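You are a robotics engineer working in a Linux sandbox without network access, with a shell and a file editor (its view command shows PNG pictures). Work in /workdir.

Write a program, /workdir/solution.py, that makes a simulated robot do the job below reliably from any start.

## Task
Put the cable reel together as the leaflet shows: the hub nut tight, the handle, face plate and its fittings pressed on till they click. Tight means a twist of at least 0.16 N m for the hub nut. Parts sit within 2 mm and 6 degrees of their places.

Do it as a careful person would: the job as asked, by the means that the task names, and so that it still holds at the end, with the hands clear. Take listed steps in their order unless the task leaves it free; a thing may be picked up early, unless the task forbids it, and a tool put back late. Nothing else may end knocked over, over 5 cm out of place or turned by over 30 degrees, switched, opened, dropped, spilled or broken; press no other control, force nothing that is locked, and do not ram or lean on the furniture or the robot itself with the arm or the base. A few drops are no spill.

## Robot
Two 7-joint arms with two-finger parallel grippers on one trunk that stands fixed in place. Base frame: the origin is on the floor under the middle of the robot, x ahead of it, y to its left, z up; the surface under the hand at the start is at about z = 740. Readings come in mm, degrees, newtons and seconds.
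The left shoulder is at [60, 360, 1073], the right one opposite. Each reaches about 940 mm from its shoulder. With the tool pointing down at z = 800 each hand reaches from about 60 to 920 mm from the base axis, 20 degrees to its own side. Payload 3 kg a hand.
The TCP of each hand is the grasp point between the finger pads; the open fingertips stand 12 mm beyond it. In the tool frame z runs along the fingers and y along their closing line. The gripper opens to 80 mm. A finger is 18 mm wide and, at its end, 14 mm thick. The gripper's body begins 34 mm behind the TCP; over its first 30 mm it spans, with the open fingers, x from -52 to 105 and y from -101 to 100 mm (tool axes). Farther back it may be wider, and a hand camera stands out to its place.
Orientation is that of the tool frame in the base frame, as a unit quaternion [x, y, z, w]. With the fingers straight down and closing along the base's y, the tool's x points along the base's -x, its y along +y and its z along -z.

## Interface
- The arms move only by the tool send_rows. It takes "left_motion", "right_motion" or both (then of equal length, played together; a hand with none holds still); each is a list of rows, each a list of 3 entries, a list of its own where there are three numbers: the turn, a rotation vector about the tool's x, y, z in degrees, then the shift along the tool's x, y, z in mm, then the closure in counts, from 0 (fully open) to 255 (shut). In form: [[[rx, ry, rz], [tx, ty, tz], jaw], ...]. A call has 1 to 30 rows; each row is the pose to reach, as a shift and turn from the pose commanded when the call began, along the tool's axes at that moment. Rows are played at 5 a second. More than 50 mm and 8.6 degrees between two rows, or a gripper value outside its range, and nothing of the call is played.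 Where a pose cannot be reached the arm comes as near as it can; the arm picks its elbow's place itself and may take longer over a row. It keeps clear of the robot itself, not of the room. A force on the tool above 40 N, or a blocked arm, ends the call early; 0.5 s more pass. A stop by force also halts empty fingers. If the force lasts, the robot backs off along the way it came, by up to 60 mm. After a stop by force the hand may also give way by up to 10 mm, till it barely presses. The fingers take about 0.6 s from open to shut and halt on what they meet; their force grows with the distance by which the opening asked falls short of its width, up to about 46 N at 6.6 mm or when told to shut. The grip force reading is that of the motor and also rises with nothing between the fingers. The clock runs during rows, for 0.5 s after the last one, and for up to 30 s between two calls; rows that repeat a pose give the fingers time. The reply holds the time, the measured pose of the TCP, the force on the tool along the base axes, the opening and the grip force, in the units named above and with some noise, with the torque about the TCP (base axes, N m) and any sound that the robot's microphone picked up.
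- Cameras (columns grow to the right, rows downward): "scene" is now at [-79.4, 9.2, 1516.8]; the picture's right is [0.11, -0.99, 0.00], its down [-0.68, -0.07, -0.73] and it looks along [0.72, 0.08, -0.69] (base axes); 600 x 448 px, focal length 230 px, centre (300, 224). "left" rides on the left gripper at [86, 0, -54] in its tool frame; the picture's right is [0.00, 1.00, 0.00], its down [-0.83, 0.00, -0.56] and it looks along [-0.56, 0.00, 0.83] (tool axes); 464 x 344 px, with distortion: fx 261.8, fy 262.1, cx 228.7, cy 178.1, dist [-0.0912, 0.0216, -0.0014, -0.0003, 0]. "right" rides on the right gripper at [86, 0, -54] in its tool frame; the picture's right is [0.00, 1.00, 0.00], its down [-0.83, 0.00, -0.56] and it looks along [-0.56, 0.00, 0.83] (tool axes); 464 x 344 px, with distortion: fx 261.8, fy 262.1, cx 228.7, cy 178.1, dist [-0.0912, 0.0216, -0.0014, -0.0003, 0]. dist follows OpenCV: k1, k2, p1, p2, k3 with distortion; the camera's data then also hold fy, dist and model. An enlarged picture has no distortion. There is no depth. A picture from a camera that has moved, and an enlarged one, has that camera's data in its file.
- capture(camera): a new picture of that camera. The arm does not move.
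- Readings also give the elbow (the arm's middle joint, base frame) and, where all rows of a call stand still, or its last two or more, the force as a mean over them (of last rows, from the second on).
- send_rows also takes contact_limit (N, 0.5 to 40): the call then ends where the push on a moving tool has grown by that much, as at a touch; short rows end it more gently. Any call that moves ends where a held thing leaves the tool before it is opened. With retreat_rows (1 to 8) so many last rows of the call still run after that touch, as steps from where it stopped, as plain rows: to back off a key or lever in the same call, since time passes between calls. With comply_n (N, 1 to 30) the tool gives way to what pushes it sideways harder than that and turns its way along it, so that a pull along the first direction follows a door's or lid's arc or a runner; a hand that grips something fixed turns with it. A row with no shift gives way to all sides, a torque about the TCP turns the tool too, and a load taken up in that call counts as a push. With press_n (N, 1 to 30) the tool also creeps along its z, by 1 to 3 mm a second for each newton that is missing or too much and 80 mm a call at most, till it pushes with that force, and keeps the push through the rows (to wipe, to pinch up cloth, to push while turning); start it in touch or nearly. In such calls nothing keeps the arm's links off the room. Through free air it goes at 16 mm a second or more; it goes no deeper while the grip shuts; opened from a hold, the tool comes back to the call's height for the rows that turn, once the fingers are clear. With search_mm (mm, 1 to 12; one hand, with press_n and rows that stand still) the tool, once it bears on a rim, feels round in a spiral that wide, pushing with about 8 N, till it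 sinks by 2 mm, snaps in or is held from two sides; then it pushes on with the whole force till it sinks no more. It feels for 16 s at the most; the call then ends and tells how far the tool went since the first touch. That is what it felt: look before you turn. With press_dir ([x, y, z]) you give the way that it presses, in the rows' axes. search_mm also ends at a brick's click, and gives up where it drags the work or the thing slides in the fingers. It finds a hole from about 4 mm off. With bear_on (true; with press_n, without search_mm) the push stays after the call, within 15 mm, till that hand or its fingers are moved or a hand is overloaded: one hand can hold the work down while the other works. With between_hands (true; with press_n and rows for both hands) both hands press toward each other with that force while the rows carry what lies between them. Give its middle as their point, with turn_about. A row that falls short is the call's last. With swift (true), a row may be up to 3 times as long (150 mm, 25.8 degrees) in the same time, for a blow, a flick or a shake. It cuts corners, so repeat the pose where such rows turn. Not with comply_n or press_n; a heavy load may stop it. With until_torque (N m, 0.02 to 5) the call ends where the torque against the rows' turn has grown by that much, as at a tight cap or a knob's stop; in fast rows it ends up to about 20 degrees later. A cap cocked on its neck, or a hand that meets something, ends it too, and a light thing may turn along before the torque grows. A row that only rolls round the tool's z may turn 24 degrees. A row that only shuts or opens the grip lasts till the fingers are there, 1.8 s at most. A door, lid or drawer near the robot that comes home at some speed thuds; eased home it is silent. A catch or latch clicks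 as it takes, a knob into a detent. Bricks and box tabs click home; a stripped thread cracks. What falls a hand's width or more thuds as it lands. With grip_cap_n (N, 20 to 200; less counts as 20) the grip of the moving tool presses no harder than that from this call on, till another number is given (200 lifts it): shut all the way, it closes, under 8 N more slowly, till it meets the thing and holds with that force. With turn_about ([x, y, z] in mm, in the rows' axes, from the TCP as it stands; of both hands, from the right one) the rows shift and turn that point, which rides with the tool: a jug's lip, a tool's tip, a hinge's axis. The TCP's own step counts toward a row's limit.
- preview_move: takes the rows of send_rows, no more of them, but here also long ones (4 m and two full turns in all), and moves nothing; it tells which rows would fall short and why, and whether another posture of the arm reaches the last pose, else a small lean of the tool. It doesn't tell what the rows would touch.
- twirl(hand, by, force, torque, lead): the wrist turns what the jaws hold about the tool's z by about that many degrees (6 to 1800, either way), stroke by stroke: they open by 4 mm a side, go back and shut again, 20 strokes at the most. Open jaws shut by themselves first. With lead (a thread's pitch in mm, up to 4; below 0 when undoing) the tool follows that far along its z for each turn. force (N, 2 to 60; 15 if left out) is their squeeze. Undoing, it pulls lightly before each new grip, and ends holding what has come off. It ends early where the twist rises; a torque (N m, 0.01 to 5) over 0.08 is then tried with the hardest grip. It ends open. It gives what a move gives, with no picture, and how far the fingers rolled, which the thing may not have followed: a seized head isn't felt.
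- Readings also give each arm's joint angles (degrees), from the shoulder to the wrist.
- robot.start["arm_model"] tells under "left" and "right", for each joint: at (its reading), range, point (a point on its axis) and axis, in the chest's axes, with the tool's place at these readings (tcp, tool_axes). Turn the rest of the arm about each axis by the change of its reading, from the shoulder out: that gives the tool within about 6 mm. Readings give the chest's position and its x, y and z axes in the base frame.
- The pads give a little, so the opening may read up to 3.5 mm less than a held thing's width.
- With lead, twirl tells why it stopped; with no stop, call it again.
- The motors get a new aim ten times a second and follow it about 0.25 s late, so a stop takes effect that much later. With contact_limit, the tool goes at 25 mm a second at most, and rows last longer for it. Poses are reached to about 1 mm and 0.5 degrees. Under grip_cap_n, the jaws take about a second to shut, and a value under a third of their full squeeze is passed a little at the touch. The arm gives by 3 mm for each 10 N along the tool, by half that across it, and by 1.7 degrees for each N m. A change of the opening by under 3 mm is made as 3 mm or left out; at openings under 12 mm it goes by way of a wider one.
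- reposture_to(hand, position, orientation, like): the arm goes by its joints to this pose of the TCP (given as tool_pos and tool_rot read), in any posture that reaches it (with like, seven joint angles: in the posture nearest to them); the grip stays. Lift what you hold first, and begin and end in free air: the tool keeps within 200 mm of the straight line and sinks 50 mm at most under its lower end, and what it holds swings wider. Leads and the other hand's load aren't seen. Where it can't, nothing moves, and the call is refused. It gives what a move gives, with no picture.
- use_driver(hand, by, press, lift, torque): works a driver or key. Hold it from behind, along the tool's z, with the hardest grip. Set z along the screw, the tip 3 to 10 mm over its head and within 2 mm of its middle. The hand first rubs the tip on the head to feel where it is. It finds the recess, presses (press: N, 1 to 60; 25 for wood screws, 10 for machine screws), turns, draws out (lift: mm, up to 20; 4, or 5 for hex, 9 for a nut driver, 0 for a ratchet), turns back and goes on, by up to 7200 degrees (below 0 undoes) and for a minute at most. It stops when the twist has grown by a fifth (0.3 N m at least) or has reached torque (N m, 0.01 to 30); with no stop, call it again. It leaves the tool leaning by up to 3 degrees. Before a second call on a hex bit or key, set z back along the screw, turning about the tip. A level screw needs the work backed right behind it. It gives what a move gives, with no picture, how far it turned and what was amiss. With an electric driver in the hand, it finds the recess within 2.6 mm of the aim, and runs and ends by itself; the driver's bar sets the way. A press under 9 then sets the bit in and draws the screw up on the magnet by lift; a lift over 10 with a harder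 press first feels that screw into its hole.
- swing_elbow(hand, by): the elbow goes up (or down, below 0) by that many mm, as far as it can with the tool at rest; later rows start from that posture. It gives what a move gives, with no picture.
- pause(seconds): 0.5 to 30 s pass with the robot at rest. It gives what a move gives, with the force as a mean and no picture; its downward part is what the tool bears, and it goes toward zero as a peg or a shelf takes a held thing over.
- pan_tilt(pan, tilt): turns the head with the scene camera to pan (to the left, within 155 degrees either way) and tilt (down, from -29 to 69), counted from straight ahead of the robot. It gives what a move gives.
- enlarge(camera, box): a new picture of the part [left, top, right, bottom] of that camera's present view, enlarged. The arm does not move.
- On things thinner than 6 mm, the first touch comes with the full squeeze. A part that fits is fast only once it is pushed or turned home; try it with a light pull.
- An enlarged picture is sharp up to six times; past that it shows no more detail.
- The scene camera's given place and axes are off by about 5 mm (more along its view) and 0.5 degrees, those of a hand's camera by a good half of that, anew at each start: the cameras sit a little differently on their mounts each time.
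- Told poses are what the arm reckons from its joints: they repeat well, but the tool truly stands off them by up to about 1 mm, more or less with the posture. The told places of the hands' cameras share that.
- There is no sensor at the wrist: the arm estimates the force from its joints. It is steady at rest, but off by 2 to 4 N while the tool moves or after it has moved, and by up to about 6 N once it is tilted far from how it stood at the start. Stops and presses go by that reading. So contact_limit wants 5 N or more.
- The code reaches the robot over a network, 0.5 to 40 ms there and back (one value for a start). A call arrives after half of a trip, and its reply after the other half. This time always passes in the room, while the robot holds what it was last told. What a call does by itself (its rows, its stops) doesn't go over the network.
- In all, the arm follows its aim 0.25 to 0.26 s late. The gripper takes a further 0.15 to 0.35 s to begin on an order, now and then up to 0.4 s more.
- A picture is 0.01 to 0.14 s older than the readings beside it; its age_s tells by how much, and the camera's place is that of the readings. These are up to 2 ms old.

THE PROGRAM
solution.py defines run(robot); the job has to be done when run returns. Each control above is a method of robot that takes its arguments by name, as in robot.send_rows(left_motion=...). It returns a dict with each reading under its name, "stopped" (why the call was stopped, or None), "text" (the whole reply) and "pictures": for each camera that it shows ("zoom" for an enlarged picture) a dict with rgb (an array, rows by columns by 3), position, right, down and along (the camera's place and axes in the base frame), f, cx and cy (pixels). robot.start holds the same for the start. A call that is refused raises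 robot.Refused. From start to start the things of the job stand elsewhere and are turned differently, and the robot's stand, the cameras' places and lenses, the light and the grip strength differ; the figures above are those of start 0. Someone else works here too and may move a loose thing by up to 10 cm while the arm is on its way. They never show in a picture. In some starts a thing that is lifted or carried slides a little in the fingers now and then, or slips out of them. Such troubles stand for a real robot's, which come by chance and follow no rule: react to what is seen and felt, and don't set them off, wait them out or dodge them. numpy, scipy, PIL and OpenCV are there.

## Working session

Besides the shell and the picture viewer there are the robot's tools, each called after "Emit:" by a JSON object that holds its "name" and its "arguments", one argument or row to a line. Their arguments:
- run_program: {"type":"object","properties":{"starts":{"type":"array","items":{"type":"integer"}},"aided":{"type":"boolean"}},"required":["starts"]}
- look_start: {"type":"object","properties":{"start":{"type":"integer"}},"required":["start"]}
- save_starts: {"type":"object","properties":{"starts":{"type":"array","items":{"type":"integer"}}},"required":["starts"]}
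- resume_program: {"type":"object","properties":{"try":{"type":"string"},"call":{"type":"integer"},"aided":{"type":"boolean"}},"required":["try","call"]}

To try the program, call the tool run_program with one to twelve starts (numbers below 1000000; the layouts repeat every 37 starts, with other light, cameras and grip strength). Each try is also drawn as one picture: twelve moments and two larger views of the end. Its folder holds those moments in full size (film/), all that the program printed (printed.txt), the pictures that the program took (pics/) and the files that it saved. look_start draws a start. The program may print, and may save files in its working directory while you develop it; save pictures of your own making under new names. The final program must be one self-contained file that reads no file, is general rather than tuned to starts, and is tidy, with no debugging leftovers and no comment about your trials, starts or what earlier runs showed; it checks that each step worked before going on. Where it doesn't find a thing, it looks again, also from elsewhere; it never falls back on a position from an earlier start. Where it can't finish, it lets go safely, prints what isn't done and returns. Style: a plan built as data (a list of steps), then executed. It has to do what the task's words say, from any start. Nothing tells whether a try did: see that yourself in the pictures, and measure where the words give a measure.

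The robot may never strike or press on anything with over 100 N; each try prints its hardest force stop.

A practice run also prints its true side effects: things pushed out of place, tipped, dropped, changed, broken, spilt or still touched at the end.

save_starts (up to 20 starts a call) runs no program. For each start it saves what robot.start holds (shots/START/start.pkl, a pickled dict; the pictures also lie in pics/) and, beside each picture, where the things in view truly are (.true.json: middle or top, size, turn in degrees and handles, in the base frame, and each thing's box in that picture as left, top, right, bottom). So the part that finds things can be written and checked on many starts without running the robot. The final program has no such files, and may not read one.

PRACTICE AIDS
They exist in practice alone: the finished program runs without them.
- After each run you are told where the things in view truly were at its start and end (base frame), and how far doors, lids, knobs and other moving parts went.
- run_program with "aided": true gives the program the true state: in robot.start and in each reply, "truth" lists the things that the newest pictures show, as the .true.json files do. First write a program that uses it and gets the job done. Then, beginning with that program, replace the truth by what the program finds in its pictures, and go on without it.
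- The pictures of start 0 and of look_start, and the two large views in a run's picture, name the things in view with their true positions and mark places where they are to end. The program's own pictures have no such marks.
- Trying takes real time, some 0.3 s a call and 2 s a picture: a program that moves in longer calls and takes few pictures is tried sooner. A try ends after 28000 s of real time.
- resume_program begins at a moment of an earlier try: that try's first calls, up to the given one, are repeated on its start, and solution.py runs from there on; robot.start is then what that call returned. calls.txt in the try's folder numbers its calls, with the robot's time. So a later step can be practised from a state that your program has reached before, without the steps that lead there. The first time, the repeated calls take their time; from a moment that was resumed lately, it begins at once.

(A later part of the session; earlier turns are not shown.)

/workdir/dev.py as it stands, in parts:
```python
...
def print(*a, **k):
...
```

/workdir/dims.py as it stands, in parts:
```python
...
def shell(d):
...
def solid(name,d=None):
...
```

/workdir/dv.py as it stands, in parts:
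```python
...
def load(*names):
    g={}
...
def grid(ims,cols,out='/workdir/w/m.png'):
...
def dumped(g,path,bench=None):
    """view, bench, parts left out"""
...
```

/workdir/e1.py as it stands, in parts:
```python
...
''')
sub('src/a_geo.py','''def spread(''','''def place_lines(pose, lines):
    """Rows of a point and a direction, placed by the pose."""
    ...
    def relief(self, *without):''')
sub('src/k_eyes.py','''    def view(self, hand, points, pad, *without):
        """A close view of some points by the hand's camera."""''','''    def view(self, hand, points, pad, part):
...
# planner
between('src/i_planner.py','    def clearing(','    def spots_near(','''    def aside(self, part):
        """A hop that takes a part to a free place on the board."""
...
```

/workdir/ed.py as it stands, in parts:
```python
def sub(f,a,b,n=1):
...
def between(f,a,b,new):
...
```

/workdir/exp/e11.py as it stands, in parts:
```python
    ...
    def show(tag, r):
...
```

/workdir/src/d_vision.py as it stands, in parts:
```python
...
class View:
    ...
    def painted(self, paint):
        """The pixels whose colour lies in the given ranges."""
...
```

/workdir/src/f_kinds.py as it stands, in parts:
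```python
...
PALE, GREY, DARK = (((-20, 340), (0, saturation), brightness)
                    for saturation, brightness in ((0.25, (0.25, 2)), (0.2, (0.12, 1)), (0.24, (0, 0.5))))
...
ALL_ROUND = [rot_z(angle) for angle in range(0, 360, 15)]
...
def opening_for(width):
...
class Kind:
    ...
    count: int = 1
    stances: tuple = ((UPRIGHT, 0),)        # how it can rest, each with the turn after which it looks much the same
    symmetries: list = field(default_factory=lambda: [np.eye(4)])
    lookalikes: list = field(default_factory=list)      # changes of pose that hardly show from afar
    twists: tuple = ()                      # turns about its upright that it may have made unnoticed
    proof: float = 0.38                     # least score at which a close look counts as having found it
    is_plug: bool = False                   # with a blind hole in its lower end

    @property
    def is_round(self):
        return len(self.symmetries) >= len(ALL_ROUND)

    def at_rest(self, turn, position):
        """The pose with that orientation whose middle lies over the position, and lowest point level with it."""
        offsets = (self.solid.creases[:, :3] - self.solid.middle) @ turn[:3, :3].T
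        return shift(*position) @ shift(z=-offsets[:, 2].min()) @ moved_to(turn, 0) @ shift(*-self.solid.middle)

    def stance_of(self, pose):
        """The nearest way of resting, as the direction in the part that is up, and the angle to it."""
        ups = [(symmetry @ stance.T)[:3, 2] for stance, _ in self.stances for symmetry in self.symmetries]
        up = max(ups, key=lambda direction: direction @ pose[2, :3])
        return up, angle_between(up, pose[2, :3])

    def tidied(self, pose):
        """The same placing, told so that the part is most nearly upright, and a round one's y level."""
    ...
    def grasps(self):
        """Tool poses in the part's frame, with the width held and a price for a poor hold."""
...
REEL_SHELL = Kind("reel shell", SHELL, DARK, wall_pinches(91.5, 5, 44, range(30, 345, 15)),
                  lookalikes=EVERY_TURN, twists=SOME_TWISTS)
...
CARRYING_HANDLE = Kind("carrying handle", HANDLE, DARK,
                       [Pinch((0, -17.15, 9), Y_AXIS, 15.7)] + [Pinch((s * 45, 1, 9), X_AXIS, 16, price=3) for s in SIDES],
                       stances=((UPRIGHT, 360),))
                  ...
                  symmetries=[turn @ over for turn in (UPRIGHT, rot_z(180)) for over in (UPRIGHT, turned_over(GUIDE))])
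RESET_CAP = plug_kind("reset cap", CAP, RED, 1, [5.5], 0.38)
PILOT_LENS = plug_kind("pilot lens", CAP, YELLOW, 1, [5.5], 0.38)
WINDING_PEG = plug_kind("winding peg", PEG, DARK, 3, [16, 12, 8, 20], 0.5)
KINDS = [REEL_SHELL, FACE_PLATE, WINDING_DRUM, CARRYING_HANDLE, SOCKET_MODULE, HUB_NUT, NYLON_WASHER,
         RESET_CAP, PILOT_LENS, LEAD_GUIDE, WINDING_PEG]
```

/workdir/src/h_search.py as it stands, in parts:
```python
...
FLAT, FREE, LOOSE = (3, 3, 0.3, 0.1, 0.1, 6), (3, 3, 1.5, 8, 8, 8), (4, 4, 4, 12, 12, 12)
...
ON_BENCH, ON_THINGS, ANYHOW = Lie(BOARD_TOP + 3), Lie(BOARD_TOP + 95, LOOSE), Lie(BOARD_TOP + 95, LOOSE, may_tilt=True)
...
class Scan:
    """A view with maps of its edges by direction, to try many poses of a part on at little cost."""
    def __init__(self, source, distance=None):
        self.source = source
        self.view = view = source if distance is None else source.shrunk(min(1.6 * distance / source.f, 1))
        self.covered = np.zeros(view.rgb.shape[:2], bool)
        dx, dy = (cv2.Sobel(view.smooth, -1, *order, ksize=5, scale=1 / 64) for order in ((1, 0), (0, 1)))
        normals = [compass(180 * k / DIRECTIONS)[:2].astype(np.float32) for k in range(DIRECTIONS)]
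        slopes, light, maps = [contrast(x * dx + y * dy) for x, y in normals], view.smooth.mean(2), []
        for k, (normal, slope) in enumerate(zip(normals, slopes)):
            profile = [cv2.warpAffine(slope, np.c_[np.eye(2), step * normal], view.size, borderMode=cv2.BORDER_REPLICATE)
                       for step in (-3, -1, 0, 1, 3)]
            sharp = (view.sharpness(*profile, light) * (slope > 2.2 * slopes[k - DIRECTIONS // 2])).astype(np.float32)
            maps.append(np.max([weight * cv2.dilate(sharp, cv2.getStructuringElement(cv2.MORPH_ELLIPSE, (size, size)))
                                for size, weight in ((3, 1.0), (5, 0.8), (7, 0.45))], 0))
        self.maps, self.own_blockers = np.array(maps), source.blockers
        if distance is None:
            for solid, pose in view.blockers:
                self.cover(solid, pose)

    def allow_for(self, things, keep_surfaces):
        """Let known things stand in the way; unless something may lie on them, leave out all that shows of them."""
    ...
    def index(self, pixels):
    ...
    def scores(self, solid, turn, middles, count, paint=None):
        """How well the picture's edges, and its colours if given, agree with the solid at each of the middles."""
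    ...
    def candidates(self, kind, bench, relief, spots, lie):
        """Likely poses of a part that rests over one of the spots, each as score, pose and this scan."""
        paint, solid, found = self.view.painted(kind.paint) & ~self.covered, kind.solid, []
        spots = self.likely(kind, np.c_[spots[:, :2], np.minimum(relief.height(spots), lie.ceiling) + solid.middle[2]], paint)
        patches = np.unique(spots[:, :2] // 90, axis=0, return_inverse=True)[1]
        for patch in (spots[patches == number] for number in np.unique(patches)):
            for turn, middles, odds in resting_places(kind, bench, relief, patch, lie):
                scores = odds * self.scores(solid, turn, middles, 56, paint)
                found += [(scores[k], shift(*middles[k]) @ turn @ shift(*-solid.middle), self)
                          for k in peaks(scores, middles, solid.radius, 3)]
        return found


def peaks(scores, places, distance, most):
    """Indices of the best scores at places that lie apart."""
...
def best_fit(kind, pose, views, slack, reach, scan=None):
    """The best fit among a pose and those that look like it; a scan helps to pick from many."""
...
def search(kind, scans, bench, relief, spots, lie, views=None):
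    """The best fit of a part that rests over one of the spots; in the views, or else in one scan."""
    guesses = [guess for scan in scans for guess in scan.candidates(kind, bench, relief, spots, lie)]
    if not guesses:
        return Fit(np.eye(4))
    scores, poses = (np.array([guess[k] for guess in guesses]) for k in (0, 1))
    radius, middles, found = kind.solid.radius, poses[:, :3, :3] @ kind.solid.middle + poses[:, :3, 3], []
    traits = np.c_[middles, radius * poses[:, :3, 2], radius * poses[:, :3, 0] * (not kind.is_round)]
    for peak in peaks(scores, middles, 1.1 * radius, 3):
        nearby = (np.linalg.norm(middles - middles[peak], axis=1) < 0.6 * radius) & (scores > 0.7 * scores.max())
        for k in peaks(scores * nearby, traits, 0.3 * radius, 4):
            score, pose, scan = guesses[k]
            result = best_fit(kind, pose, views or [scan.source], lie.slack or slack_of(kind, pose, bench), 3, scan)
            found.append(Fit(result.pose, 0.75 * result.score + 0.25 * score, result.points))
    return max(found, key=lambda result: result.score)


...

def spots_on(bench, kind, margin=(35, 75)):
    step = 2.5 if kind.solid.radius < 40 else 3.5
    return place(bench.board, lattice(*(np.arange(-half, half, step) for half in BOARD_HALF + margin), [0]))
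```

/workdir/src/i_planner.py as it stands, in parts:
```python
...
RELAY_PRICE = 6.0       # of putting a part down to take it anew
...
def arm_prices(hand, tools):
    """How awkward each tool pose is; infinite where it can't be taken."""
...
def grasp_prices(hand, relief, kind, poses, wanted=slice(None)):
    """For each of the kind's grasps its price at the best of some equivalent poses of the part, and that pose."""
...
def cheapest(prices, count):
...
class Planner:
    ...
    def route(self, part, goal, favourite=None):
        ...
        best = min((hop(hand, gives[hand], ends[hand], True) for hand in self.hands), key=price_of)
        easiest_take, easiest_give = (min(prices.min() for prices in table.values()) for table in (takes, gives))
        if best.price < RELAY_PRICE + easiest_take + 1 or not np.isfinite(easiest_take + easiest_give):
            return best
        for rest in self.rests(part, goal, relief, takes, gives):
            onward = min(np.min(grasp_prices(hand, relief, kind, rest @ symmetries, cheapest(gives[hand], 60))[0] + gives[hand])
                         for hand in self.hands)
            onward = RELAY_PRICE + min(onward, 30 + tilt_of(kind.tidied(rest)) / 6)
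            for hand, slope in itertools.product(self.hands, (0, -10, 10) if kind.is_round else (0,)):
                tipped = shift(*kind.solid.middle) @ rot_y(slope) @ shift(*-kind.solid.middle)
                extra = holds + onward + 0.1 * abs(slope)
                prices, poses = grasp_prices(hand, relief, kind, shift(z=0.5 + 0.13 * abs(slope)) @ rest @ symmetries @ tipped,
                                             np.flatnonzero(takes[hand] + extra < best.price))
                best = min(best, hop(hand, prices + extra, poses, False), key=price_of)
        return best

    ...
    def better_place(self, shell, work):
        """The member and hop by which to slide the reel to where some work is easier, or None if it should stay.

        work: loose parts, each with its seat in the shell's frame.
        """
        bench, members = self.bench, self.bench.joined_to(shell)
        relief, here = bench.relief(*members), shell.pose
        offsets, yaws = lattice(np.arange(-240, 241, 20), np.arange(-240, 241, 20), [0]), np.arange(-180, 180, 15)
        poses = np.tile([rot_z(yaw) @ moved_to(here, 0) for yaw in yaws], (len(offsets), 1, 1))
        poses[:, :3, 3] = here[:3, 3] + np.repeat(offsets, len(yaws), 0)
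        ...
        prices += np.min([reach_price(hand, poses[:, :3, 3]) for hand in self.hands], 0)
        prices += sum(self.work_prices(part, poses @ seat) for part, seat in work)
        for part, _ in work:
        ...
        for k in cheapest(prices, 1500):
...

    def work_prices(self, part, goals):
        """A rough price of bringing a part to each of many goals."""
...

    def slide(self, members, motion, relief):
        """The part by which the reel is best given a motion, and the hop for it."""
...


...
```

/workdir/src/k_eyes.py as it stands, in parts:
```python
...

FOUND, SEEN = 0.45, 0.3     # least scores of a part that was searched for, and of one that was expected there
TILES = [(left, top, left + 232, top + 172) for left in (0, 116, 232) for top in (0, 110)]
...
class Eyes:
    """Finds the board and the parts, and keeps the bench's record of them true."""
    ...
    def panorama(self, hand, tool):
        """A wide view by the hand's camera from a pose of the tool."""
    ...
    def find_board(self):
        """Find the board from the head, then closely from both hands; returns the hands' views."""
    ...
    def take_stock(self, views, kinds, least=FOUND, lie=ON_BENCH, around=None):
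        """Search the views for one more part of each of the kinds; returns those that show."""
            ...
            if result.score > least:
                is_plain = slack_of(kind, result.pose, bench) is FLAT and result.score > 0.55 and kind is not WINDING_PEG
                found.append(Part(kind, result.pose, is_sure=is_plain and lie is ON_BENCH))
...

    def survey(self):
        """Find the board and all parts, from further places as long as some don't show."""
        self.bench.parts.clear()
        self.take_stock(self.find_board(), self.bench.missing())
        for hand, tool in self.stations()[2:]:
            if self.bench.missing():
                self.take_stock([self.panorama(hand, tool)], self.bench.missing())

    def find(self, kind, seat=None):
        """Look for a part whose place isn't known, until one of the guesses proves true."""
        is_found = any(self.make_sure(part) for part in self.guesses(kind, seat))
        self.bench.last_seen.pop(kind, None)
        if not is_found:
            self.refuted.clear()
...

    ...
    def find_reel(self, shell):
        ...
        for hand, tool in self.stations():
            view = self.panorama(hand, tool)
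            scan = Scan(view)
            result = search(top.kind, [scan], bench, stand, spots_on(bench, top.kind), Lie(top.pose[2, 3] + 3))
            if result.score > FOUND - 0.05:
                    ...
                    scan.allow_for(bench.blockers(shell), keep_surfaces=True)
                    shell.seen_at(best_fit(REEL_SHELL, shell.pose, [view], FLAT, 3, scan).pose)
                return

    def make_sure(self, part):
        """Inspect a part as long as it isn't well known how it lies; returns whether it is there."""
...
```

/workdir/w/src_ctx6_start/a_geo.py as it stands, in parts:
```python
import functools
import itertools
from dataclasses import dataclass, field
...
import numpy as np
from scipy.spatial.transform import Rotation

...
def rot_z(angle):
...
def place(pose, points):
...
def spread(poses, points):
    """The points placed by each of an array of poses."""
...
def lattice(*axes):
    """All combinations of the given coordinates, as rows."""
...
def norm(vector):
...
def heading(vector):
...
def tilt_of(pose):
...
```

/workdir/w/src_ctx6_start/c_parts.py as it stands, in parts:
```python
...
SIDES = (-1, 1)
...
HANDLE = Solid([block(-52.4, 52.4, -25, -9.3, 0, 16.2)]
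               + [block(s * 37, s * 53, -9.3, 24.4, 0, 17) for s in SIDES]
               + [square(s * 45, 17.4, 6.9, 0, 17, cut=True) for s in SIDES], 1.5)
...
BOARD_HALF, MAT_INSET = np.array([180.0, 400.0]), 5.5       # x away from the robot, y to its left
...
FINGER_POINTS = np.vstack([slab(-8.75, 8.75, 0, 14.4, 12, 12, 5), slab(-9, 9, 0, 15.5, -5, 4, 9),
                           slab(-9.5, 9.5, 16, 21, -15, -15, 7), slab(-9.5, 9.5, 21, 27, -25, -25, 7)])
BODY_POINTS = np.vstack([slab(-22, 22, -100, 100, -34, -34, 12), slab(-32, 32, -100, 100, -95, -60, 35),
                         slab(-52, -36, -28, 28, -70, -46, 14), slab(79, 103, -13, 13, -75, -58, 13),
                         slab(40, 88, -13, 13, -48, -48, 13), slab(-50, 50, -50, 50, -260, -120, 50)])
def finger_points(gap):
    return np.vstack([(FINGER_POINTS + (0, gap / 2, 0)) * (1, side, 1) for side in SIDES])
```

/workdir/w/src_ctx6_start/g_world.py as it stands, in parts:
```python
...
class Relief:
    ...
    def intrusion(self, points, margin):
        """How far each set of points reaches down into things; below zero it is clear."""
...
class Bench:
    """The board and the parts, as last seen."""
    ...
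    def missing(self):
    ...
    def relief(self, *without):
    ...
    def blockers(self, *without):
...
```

View /workdir/w/m.png

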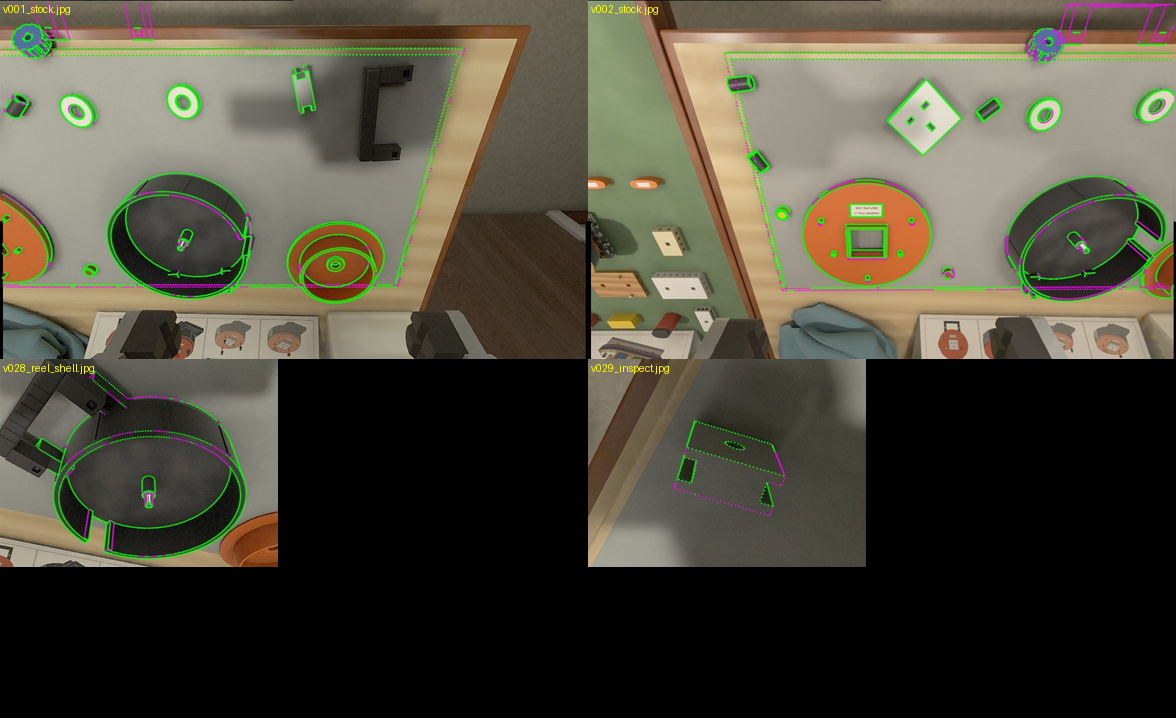

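```bash
cd /workdir && for s in 40 41; do awk '/LET GO/{f=1} f{print}' runs/027_start$s/dev.log | cut -c1-170 | head -16; echo; done;  awk '/hub nut slipped/{f=1} f{print}' runs/027_start44/dev.log | cut -c1-170 | head -14
cat > t4.py <<'EOF'
import sys,time,numpy as np,cv2,dv
cv2.setNumThreads(1)
g=dv.load(); globals().update(g); np.set_printoptions(suppress=True,linewidth=200,precision=2)
vs=[dv.dumped(g,f'runs/027_start42/d00{n}_pano.pkl') for n in (18,32)]
b=dv.dumped(g,'runs/027_start42/d0035_view.pkl')[1]; b.parts=b.parts[:3]
for v,*_ in vs:
    sc=Scan(v); sc.allow_for(b.blockers(),False)
    c=sc.candidates(CARRYING_HANDLE,b,b.relief(),spots_on(b,CARRYING_HANDLE),ON_BENCH)
    s=np.array([x[0] for x in c]); m=np.array([place(x[1],HANDLE.middle) for x in c])
    for k in peaks(s,m,60,6): print(s[k].round(2),m[k],heading(c[k][1][:3,0]), best_fit(CARRYING_HANDLE,c[k][1],[v],FLAT,3,sc).score)
    print()
EOF
python t4.py
```

```text
[94 t163] LET GO at [697.5   0.9 866.2]
fit the lead guide: the lead guide slipped out of the fingers
[103 t177]   see reel shell  0.68/1196 [-1.1 -0.2 -0.7] [ 0.1  0.1 -0.1] v011
[110 t186]   search lead guide things 0s 0.23 [703.2 -12.6 780.5] tilt 6 head 51 yaw 91 ['v012', 'v013']
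[110 t186]   inspected lead guide False [698.1  -4.2 779. ] [698.1  -4.2 779. ] tilt 0
[118 t192]   search lead guide  3s 0.12 [ 453.7 -102.2  770.8] tilt 0 head -135 yaw 55 []
[126 t201]   search lead guide  3s 0.29 [746.  -97.5 770.8] tilt 0 head -137 yaw 128 []
[126 t201]   search lead guide things 2s 0.54 [782.1  48.6 808.7] tilt 87 head 173 yaw -28 []
[132 t215]   search lead guide things 0s 0.23 [789.7  59.7 806.8] tilt 89 head 111 yaw 63 ['v018', 'v019']
[132 t215]   inspected lead guide False [782.1  48.6 808.7] [782.1  48.6 808.7] tilt 87
[132 t215]   search lead guide anyhow 8s 0.42 [773.   66.6 816.3] tilt 87 head 85 yaw 176 []
[138 t231]   search lead guide things 0s 0.30 [770.9  55.9 820.7] tilt 4 head 122 yaw 163 ['v022', 'v023']
[138 t231]   inspected lead guide False [773.   66.6 816.3] [773.   66.6 816.3] tilt 87
[138 t231]   search lead guide anyhow 8s 0.39 [760.6  85.7 824.2] tilt 20 head -180 yaw 2 []
[144 t248]   search lead guide things 0s 0.22 [774.4  96.8 815.5] tilt 88 head -71 yaw 19 ['v026', 'v027']
[144 t248]   inspected lead guide False [760.6  85.7 824.2] [760.6  85.7 824.2] tilt 20

[109 t188] LET GO at [726.5 123.3 866.1]
fit the lead guide: the lead guide slipped out of the fingers
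[117 t200]   see reel shell  0.64/1177 [-1.1 -0.4 -0.9] [-0.1  0.1  0.1] v013
[124 t211]   search lead guide things 0s 0.27 [726.6 114.7 774.4] tilt 0 head 141 yaw 67 ['v014', 'v015']
[124 t211]   inspected lead guide False [725.  122.4 779.2] [725.  122.4 779.2] tilt 0
[132 t216]   search lead guide  3s 0.38 [493.4  10.6 761.5] tilt 10 head -21 yaw 50 []
[140 t225]   search lead guide  3s 0.33 [492.1 121.1 749.5] tilt 89 head 89 yaw 174 []
[140 t225]   search lead guide things 1s 0.32 [640.3 186.2 820.4] tilt 8 head 2 yaw 96 []
[147 t239]   search lead guide things 0s 0.21 [632.4 189.8 801.1] tilt 2 head -17 yaw 107 ['v020', 'v021']
[147 t239]   inspected lead guide False [640.3 186.2 820.4] [640.3 186.2 820.4] tilt 8
[147 t239]   search lead guide anyhow 2s 0.31 [824.5 165.8 823.7] tilt 73 head 70 yaw 154 []
[153 t250]   search lead guide things 0s 0.12 [828.7 155.5 809. ] tilt 89 head 48 yaw -46 ['v024', 'v025']
[153 t250]   inspected lead guide False [824.5 165.8 823.7] [824.5 165.8 823.7] tilt 73
[153 t250]   search lead guide anyhow 2s 0.26 [651.2 199.4 828.8] tilt 69 head 86 yaw 175 []
[161 t257]   search lead guide  5s 0.42 [489.1 180.4 761.6] tilt 6 head -134 yaw 90 []
[171 t270]   search lead guide  5s 0.40 [ 524.3 -197.1  770.9] tilt 3 head 179 yaw 0 []

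fit the hub nut: the hub nut slipped out of the fingers
[306 t472]   see reel shell  0.70/845 [-0.2 -0.4 -0.2] [-0.1  0.1 -0.5] v045
[312 t481]   search hub nut things 0s 0.00 [0.  0.  7.1] tilt 0 head 0 yaw 0 ['v046', 'v047']
[312 t481]   inspected hub nut False [685.9  24.6 798.5] [685.9  24.6 798.5] tilt 0
[320 t487]   search hub nut  0s 0.00 [0.  0.  7.1] tilt 0 head 0 yaw 0 []
[328 t493]   search hub nut  0s 0.00 [0.  0.  7.1] tilt 0 head 0 yaw 0 []
[328 t493]   search hub nut things 0s 0.00 [0.  0.  7.1] tilt 0 head 0 yaw 0 []
[328 t493]   search hub nut anyhow 0s 0.00 [0.  0.  7.1] tilt 0 head 0 yaw 0 []
[328 t493]   search hub nut anyhow 0s 0.00 [0.  0.  7.1] tilt 0 head 0 yaw 0 []
[336 t500]   search hub nut  0s 0.00 [0.  0.  7.1] tilt 0 head 0 yaw 0 []
[346 t508]   search hub nut  0s 0.00 [0.  0.  7.1] tilt 0 head 0 yaw 0 []
[356 t516]   search hub nut  0s 0.00 [0.  0.  7.1] tilt 0 head 0 yaw 0 []
[366 t525]   search hub nut  0s 0.00 [0.  0.  7.1] tilt 0 head 0 yaw 0 []
[376 t533]   search hub nut  0s 0.00 [0.  0.  7.1] tilt 0 head 0 yaw 0 []
0.63 [434.2  161.19 748.5 ] -90.87378640776703 0.2093587304615331
0.6 [434.2  241.69 748.5 ] -90.87378640776703 0.2159793986543755
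0.5 [434.2  332.69 748.5 ] -90.87378640776703 0.2009608383772403
0.49 [521.7  490.19 758.  ] 3.4951456310679605 0.36384629223887993
0.48 [434.21  94.69 748.5 ] -83.88349514563107 0.3368038006964679
0.45 [493.7  427.19 758.  ] -90.87378640776703 0.3502847468669581

0.46 [ 455.21 -192.31  758.  ] -6.990291262135965 0.1041959210350456
0.4 [ 434.21 -115.31  748.5 ] -90.87378640776703 0.11895311293940378
0.3 [483.2  245.19 758.  ] 90.87378640776699 0.1468455337335612
0.29 [ 434.21 -265.81  748.5 ] -90.87378640776703 0.15243989612474168
0.28 [794.71  98.2  758.  ] 104.85436893203882 0.1657983449726562
0.26 [549.7  168.19 758.  ] 73.39805825242718 0.14027516213777916
```

```bash
cd /workdir && cat > t4.py <<'EOF'
import sys,time,numpy as np,cv2,dv
cv2.setNumThreads(1)
g=dv.load(); globals().update(g); np.set_printoptions(suppress=True,linewidth=200,precision=2)
b=dv.dumped(g,'runs/027_start42/d0035_view.pkl')[1]; b.parts=b.parts[:3]; ims=[]
for n in ('0018','0102'):
    v=dv.dumped(g,f'runs/027_start42/d{n}_pano.pkl')[0]
    sc=Scan(v); sc.allow_for(b.blockers(),False); paint=v.painted(DARK)
    ms=np.array([536.5,491.7,758])+lattice(np.arange(-18,10,3.5),np.arange(-7,8,3.5),[0])
    print(v.tint, v.grain)
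    print(sc.scores(HANDLE,rot_z(3),ms,56).reshape(-1,5).T); print(sc.scores(HANDLE,rot_z(3),ms,56,paint).reshape(-1,5).T)
    c=sc.candidates(CARRYING_HANDLE,b,b.relief(),spots_on(b,CARRYING_HANDLE),ON_BENCH)
    s=np.array([x[0] for x in c]); m=np.array([place(x[1],HANDLE.middle) for x in c])
    for k in peaks(s,m,60,4): print(s[k].round(2),m[k],heading(c[k][1][:3,0]))
    im=v.rgb.astype('uint8').copy(); im[paint]=im[paint]//2+np.array([0,0,120],'uint8'); ims.append(cv2.resize(im,None,fx=.5,fy=.5))
for f in ('027_start40/d0118','027_start40/d0126','027_start41/d0132','027_start41/d0140','027_start44/d0320','027_start44/d0328'):
    v=dv.dumped(g,f'runs/{f}_pano.pkl')[0]; im=(255*(v.rgb/255.)**.7).astype('uint8'); ims.append(cv2.resize(im,None,fx=.5,fy=.5))
dv.grid(ims,2)
EOF
python t4.py
```

```text
[1.06 1.04 0.9 ] 0.5340003848075867
[[0.26 0.31 0.17 0.16 0.09 0.18 0.18 0.07]
 [0.3  0.38 0.27 0.24 0.2  0.35 0.28 0.18]
 [0.38 0.5  0.42 0.41 0.39 0.6  0.43 0.33]
 [0.29 0.36 0.36 0.28 0.23 0.35 0.35 0.24]
 [0.19 0.25 0.16 0.17 0.1  0.22 0.15 0.07]]
[[0.22 0.31 0.17 0.16 0.09 0.18 0.18 0.07]
 [0.25 0.38 0.27 0.24 0.2  0.35 0.28 0.18]
 [0.32 0.5  0.42 0.41 0.39 0.6  0.43 0.33]
 [0.25 0.36 0.36 0.28 0.23 0.35 0.35 0.24]
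 [0.16 0.25 0.16 0.17 0.1  0.22 0.15 0.07]]
0.63 [434.2  161.19 748.5 ] -90.87378640776703
0.6 [434.2  241.69 748.5 ] -90.87378640776703
0.5 [434.2  332.69 748.5 ] -90.87378640776703
0.49 [521.7  490.19 758.  ] 3.4951456310679605
[1.06 1.04 0.9 ] 0.543856817483902
[[0.15 0.22 0.15 0.16 0.07 0.27 0.18 0.08]
 [0.33 0.39 0.29 0.31 0.2  0.46 0.32 0.2 ]
 [0.45 0.52 0.43 0.51 0.5  0.77 0.58 0.43]
 [0.23 0.3  0.28 0.28 0.23 0.36 0.36 0.23]
 [0.12 0.19 0.1  0.15 0.12 0.23 0.17 0.09]]
[[0.15 0.22 0.15 0.16 0.07 0.27 0.18 0.08]
 [0.33 0.39 0.29 0.31 0.2  0.46 0.32 0.2 ]
 [0.45 0.52 0.43 0.51 0.5  0.77 0.58 0.43]
 [0.23 0.3  0.28 0.28 0.23 0.36 0.36 0.23]
 [0.12 0.19 0.1  0.15 0.12 0.23 0.17 0.09]]
0.69 [535.7  490.19 758.  ] 3.4951456310679605
0.49 [441.2  252.19 758.  ] -13.980582524271867
0.48 [434.21 133.19 758.  ] -17.47572815533982
0.47 [493.7  427.19 758.  ] -90.87378640776703
```

View /workdir/w/m.png

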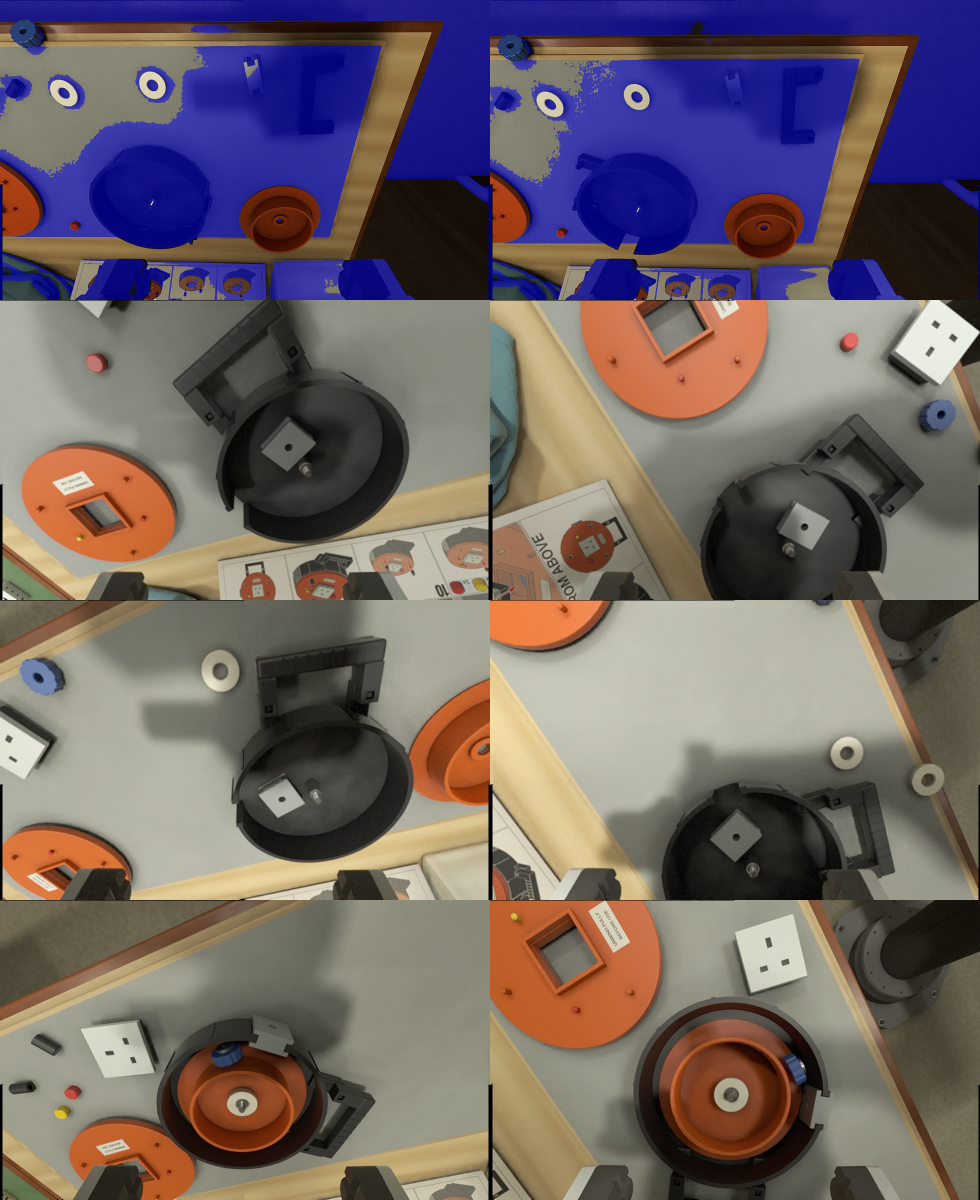

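```bash
cd /workdir && python - <<'EOF'
import glob,re,collections,numpy as np
D=collections.defaultdict(list)
for f in sorted(glob.glob('runs/02[3-7]_start*/dev.log')):
    for l in open(f):
        if 'STEP' in l and 'find the parts' not in l: break
        m=re.search(r'search (\w+ \w+)\s+(?:\d+s )?(0\.\d\d) (\[.*?\])',l)
        if m: D[m[1]].append((float(m[2]),f.split('/')[1][2:].replace('start',''),m[3]))
for k,v in D.items():
    v.sort(); print(k,len(v),'median',v[len(v)//2][0],[(a,b) for a,b,c in v if a<0.62])
EOF
```

```text
reel shell 22 median 0.67 [(0.56, '5_13'), (0.57, '6_19'), (0.58, '7_48'), (0.6, '7_41')]
face plate 22 median 0.74 []
winding drum 22 median 0.84 []
carrying handle 23 median 0.65 [(0.39, '6_19'), (0.46, '7_42'), (0.48, '5_12'), (0.54, '6_17'), (0.57, '5_13'), (0.61, '7_48')]
socket module 22 median 0.81 []
hub nut 22 median 0.65 [(0.5, '4_6'), (0.54, '7_38'), (0.57, '5_13'), (0.58, '6_19'), (0.6, '6_18')]
nylon washer 44 median 0.83 [(0.61, '4_6')]
reset cap 22 median 0.84 []
pilot lens 22 median 0.78 []
lead guide 22 median 0.71 [(0.47, '5_14'), (0.49, '4_2'), (0.56, '7_41'), (0.57, '5_8'), (0.61, '6_19'), (0.61, '7_44')]
winding peg 66 median 0.79 []
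```

```bash
cd /workdir && head -22 src/a_geo.py && python - <<'EOF'
from ed import sub, between
sub('a_geo.py', 'import functools\n', 'import copy\nimport functools\n')
sub('a_geo.py', 'from scipy.spatial.transform', 'from scipy.spatial import ConvexHull\nfrom scipy.spatial.transform')
sub('h_search.py', "        self.source = source\n", "        self.source = copy.copy(source)\n")
sub('k_eyes.py', '''            view = self.panorama(hand, tool)
            scan = Scan(view)
''', '''            scan = Scan(self.panorama(hand, tool))
''')
sub('k_eyes.py', "best_fit(REEL_SHELL, shell.pose, [view], FLAT, 3, scan)", "best_fit(REEL_SHELL, shell.pose, [scan.source], FLAT, 3, scan)")
sub('h_search.py', "for k in peaks(scores, middles, solid.radius, 3)]", "for k in peaks(scores, middles, 9, 3)]")
sub('h_search.py', "peaks(scores, middles, 1.1 * radius, 3):", "peaks(scores, middles, 1.1 * radius, 4):")
sub('h_search.py', "peaks(scores * nearby, traits, 0.3 * radius, 4):", "peaks(scores * nearby, traits, min(0.3 * radius, 10), 4):")
between('h_search.py', 'def spots_on(', None, '''def spots_on(bench, kind):
    """Places on the board and on the table around it, whose front edge leaves room for small parts only."""
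    step, front = 2.5 if kind.solid.radius < 40 else 3.5, 24 if kind.solid.radius < 25 else 0
    lows, highs = BOARD_HALF + (front, 75), BOARD_HALF + (35, 75)
    return place(bench.board, lattice(*(np.arange(-low, high, step) for low, high in zip(lows, highs)), [0]))
''')
sub('k_eyes.py', 'FOUND, SEEN = 0.45, 0.3     # least scores of a part that was searched for, and of one that was expected there',
 '# Least scores of a part that shows beyond doubt, of one that was searched for, and of one that was expected there.\nPLAIN, FOUND, SEEN = 0.55, 0.45, 0.3')
sub('k_eyes.py', 'result.score > 0.55 and kind', 'result.score > PLAIN and kind')
between('k_eyes.py', '    def survey(', '    def find(', '''    def survey(self):
        """Find the board and all parts, from further places as long as some don't show."""
        self.bench.parts.clear()
        views, stations = self.find_board(), self.stations()[2:]
        self.take_stock(views, self.bench.missing(), PLAIN)
        while True:
            for part in self.take_stock(views, self.bench.missing()):
                self.make_sure(part)
            if not stations or not self.bench.missing():
                return
            views = [self.panorama(*stations.pop(0))]

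''')
# planner
sub('c_parts.py', '''    return np.vstack([(FINGER_POINTS + (0, gap / 2, 0)) * (1, side, 1) for side in SIDES])
''', '''    return np.vstack([(FINGER_POINTS + (0, gap / 2, 0)) * (1, side, 1) for side in SIDES])


def hand_corners(gap):
    return np.vstack([points[ConvexHull(points).vertices] for points in (finger_points(gap), BODY_POINTS)])
''')
sub('i_planner.py', "self.work_prices(part, poses @ seat) for", "self.work_prices(part, poses @ seat, relief) for")
between('i_planner.py', '    def work_prices(', '    def slide(', '''    def work_prices(self, part, goals, surroundings):
        """A rough price of bringing a part to each of many goals."""
        kind, relief, symmetries = part.kind, self.bench.relief(part), np.array(part.kind.symmetries)
        (grasps, widths, _), prices = kind.grasps, np.full(len(goals), 60.0)
        for hand in self.hands:
            direct = grasp_prices(hand, relief, kind, kind.tidied(part.pose) @ symmetries)[0] + kind.fitting_prices
            for takes in (direct, RELAY_PRICE + kind.solid.radius / 6 + kind.fitting_prices):
                order = cheapest(takes, 60)
                for k in order[np.sort(np.unique(grasps[order, :3, :3].round(1), axis=0, return_index=True)[1])[:6]]:
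                    corners = hand_corners(opening_for(widths[k]))
                    for symmetry in symmetries[:len(ALL_ROUND):6 if kind.is_round else 1]:
                        live = np.flatnonzero(takes[k] < prices)
                        tools = goals[live] @ (symmetry @ grasps[k])
                        offers = takes[k] + arm_prices(hand, tools)
                        better = np.flatnonzero(offers < prices[live])
                        better = better[surroundings.intrusion(spread(tools[better], corners), 8) < -1]
                        prices[live[better]] = offers[better]
        return prices

''')
sub('i_planner.py', '''            for hand, slope in itertools.product(self.hands, (0, -10, 10) if kind.is_round else (0,)):''',
'''            for hand, slope in itertools.product(self.hands, kind.slopes):''')
sub('f_kinds.py', '''    def at_rest(self''', '''    @property
    def slopes(self):
        """Tilts at which it can be let go over the board, and falls level."""
        is_squat = self.solid.high[2] < 2 * self.solid.high[0]
        return [slope for slope in (0, -10, 10, -25, 25) if slope == 0 or self.is_round and (is_squat or abs(slope) < 20)]

    def at_rest(self''')
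sub('f_kinds.py', "RED, 1, [5.5], 0.38)", "RED, 1, [5.5, 9], 0.38)")
sub('f_kinds.py', "YELLOW, 1, [5.5], 0.38)", "YELLOW, 1, [5.5, 9], 0.38)")
EOF
grep -n "def spread" -A4 src/a_geo.py
cat > t5.py <<'EOF'
"""offline survey regression on dumped panoramas"""
import sys,time,glob,re,numpy as np,cv2,dv
cv2.setNumThreads(1)
g=dv.load(); globals().update(g); np.set_printoptions(suppress=True,linewidth=200,precision=1)
for d in sys.argv[1:]:
    ps=sorted(glob.glob(d+'/d*_pano.pkl'))[:2]; old=dv.dumped(g,sorted(glob.glob(d+'/d*_view.pkl'))[0])[1]
    b=Bench(); b.board=old.board; e=Eyes(None,b,None); views=[dv.dumped(g,p)[0] for p in ps]; t=time.process_time(); sc=[]
    s0=g['search']
    def s1(*a,**k):
        r=s0(*a,**k); sc.append(f'{a[0].name.split()[1][:4]} {r.score:.2f}'); return r
    g['search']=s1; e.take_stock(views,b.missing()); g['search']=s0
    bad=[(p.kind.name,p.middle) for p in b.parts if min([norm(p.middle-o.middle) for o in old.parts if o.kind is p.kind]+[99])>4]
    print(d[5:],f'{time.process_time()-t:.0f}s',[x for x in sc if float(x[-4:])<0.62],bad,flush=True)
EOF
(python t5.py runs/027_start* runs/025_start{10,12,13,14} > w/a.txt 2>&1 &) ; python t5.py runs/026_start* runs/024_start* runs/025_start{8,9} > w/b.txt 2>&1; sleep 45; cat w/a.txt w/b.txt
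```

```text
import functools
import itertools
from dataclasses import dataclass, field

import cv2
import numpy as np
from scipy.spatial.transform import Rotation


# ---------------------------------------------------------------- poses (4 x 4 matrices, mm and degrees)

UP = np.array([0.0, 0.0, 1.0])


def shift(x=0.0, y=0.0, z=0.0):
    pose = np.eye(4)
    pose[:3, 3] = x, y, z
    return pose


def spin(vector):
    pose = np.eye(4)
57:def spread(poses, points):
58-    """The points placed by each of an array of poses."""
59-    return points @ poses[:, :3, :3].transpose(0, 2, 1) + poses[:, None, :3, 3]
60-
61-
027_start37 36s ['peg 0.52'] []
027_start38 30s ['nut 0.48'] []
027_start40 31s [] []
027_start41 28s ['guid 0.57'] []
027_start42 36s ['hand 0.56'] [('carrying handle', array([536.7, 491.8, 758.1]))]
027_start44 32s ['guid 0.61'] []
027_start48 32s ['shel 0.58', 'hand 0.61', 'nut 0.43'] []
027_start53 28s [] []
025_start10 34s [] []
025_start12 32s ['hand 0.54'] [('carrying handle', array([406. , 431.4, 758. ]))]
025_start13 32s ['shel 0.56', 'hand 0.57', 'nut 0.46'] [('winding peg', array([459.9, -89.8, 748.9]))]
026_start10 35s [] []
026_start15 31s [] []
026_start16 31s [] []
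026_start17 36s ['hand 0.54'] []
026_start18 30s ['nut 0.61'] []
026_start19 33s ['shel 0.57', 'hand 0.40', 'nut 0.58', 'guid 0.61'] [('winding peg', array([ 668.7, -335.2,  750.3]))]
024_start2 28s ['nut 0.61'] [('lead guide', array([608.5, 254.6, 770.8]))]
024_start6 31s ['nut 0.34'] []
025_start8 30s ['guid 0.57', 'peg 0.61'] []
025_start9 32s [] []
```

```bash
cd /workdir && ls shots/12 shots/12/* | head -20; python - <<'EOF'
import json,glob
f=glob.glob('/workdir/shots/12/**/*scene*.true.json',recursive=True)[0]; d=json.load(open(f)); print(f, str(d)[:500])
EOF
sed -n 1,30p tfind.py
```

```text
shots/12/start.pkl

shots/12:
pics
start.pkl

shots/12/pics:
000_left.json
000_left.png
000_left.true.json
000_right.json
000_right.png
000_right.true.json
000_scene.json
000_scene.png
000_scene.true.json
/workdir/shots/12/pics/000_scene.true.json {'time_s': 0.0, 'things': [{'name': 'reel shell', 'centre': [601.0, 120.0, 775.0], 'size': [188.0, 207.0, 53.0], 'yaw': -90.0, 'tilt': 0, 'foot_top_z': [749.0, 802.0], 'box': [285, 175, 331, 221]}, {'name': 'lead guide', 'centre': [383.0, 341.0, 770.0], 'size': [17.0, 38.0, 43.0], 'yaw': -78.0, 'tilt': 0, 'foot_top_z': [749.0, 792.0], 'box': [235, 222, 243, 237]}, {'name': 'nylon washer', 'centre': [366.0, 493.0, 752.0], 'size': [36.0, 36.0, 8.0], 'yaw': -82.0, 'tilt': 28, 'foot_top_z': [738.0, 
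"""offline test of the finder on saved surveys"""
import sys,time,pickle,glob,numpy as np,cv2,dv
cv2.setNumThreads(1)
g=dv.load(); globals().update(g); np.set_printoptions(suppress=True,linewidth=200,precision=1)
def cal(pics,gap):
    S=finger_pads(gap); vs=[View(p,CAMERA_MOUNT) for p in pics]; sl=[2.5,2.5,5,.3,.3,.3]
    fs=[fit(S,shift(*(CAMERA_MOUNT[:3,:3]@(x,y,z))),vs,sl,2.5,anchor=np.eye(4),axes=CAMERA_MOUNT) for x in(-4,0,4) for y in (-4,0,4) for z in (-6,0,6)]
    f=max(fs,key=lambda f:f.score); return inverse(f.pose)@CAMERA_MOUNT
for f in sys.argv[1:]:
    d=pickle.load(open(f'runs/{f}/survey.pkl','rb')); t0=time.time()
    b=board_in(View(*d['scene'])); tb=[t for t in d['truth'] if 'board' in t['name']][0]
    views=[]
    for k,side in ((0,'left'),(7,'right')):
        _,cam,tool,gap=d['views'][k]
        if 'cal' in d:
            c=[c for c in d['cal'] if c[0]==side][1]; cam=tool@cal(c[2],c[1])
        views.append(stitched([v[0] for v in d['views'][k+1:k+7]],cam,[(fingers(round(gap)),tool)]))
    t0=time.time()
    r=board_near(b.pose,views)
    o0=(f,'board',round(b.score,2),b.pose[:2,3]-tb['centre'][:2],round(heading(b.pose[:3,0])-tb['yaw']-90,1),'->',round(r.score,2),r.pose[:2,3]-tb['centre'][:2],round(heading(r.pose[:3,0])-tb['yaw']-90,1))
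    bench=Bench(); bench.board=r.pose; out=[]
    for v in views: v.tint=tint_of(v,bench.board)
    scans=[Scan(v) for v in views]
    for kind in KINDS:
        t1=time.time(); T=[t for t in d['truth'] if t['name']==kind.name]; o=''
        for _ in range(kind.count):
            x=search(kind,scans,bench,bench.relief(),spots_on(bench,kind))
            p=Part(kind,x.pose); bench.parts.append(p)
            for s in scans: s.cover(kind.solid,x.pose); s.source.blockers.append((kind.solid,x.pose))
            t=min(T,key=lambda t:norm(p.middle-t['centre'])); e=norm(p.middle-t['centre']); dy=wrap(heading(x.pose[:3,0])-t['yaw'],180 if kind is LEAD_GUIDE else 360) if len(kind.symmetries)<9 else 0
```

```bash
cd /workdir && cat > t5.py <<'EOF'
"""offline survey regression on dumped panoramas: t5.py [-k kind] dirs"""
import sys,time,glob,re,json,numpy as np,cv2,dv
cv2.setNumThreads(1)
g=dv.load(); globals().update(g); np.set_printoptions(suppress=True,linewidth=200,precision=1)
args=sys.argv[1:]; only=None
if args[0]=='-k': only=args[1]; args=args[2:]
for d in args:
    n=int(d.split('start')[1])%37; T=[t for f in glob.glob(f'shots/{n}/pics/*.true.json') for t in json.load(open(f))['things']]
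    ps=sorted(glob.glob(d+'/d*_pano.pkl'))[:2]; old=dv.dumped(g,sorted(glob.glob(d+'/d*_view.pkl'))[0])[1]
    b=Bench(); b.board=dv.dumped(g,sorted(glob.glob(d+'/d*_view.pkl'))[0])[1].board; e=Eyes(None,b,None); views=[dv.dumped(g,p)[0] for p in ps]; t=time.process_time(); sc=[]
    if only: b.parts=[p for p in old.parts if KINDS.index(p.kind)<min(k for k,x in enumerate(KINDS) if only in x.name)]
    s0=g['search']
    def s1(*a,**k):
        r=s0(*a,**k); m=place(r.pose,a[0].solid.middle); err=min([norm(m-t['centre']) for t in T if t['name']==a[0].name]+[99])
        if r.score<0.6 or err>4.5 or only: sc.append(f'{a[0].name.split()[1][:4]} {r.score:.2f} err {err:.0f} tilt {tilt_of(r.pose):.0f}')
        return r
    g['search']=s1; e.take_stock(views,[k for k in b.missing() if not only or only in k.name]); g['search']=s0
    print(d[5:],f'{time.process_time()-t:.0f}s',sc,flush=True)
EOF
R="runs/027_start38 runs/027_start48 runs/025_start13 runs/024_start6 runs/026_start19 runs/027_start42 runs/026_start18 runs/024_start2"
python t5.py -k nut $R; sed -i 's/for k in peaks(scores, middles, 9, 3)\]/for k in peaks(scores, middles, solid.radius, 3)]/' src/h_search.py;  python t5.py -k nut $R; sed -i 's/for k in peaks(scores, middles, solid.radius, 3)\]/for k in peaks(scores, middles, 9, 3)]/' src/h_search.py; grep -h "search hub nut" runs/027_start48/dev.log runs/024_start6/dev.log | head -5
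```

```text
027_start38 2s ['nut 0.48 err 5 tilt 100']
027_start48 2s ['nut 0.43 err 4 tilt 20']
025_start13 2s ['nut 0.46 err 3 tilt 16']
024_start6 2s ['nut 0.34 err 7 tilt 93']
026_start19 1s ['nut 0.58 err 1 tilt 0']
027_start42 3s ['nut 0.67 err 2 tilt 46']
026_start18 1s ['nut 0.61 err 2 tilt 0']
024_start2 1s ['nut 0.61 err 1 tilt 0']
027_start38 2s ['nut 0.48 err 5 tilt 100']
027_start48 2s ['nut 0.43 err 4 tilt 20']
025_start13 2s ['nut 0.56 err 1 tilt 46']
024_start6 2s ['nut 0.34 err 7 tilt 93']
026_start19 1s ['nut 0.58 err 1 tilt 0']
027_start42 1s ['nut 0.67 err 2 tilt 46']
026_start18 1s ['nut 0.61 err 2 tilt 0']
024_start2 1s ['nut 0.61 err 1 tilt 0']
[32 t34]   search hub nut  2s 0.63 [362.3  -5.1 751.4] tilt 42 head -179 yaw 13 []
[228 t363]   search hub nut things 1s 0.23 [361.1  -6.3 753.5] tilt 6 head 80 yaw 28 ['v030', 'v031']
[31 t33]   search hub nut 0.50 [ 460.3 -157.   756.6] tilt 3 head -144 yaw 13 []
[220 t322]   search hub nut 0.45 [ 462.7 -156.9  753. ] tilt 40 head -180 yaw -29 ['v034', 'v035']
```

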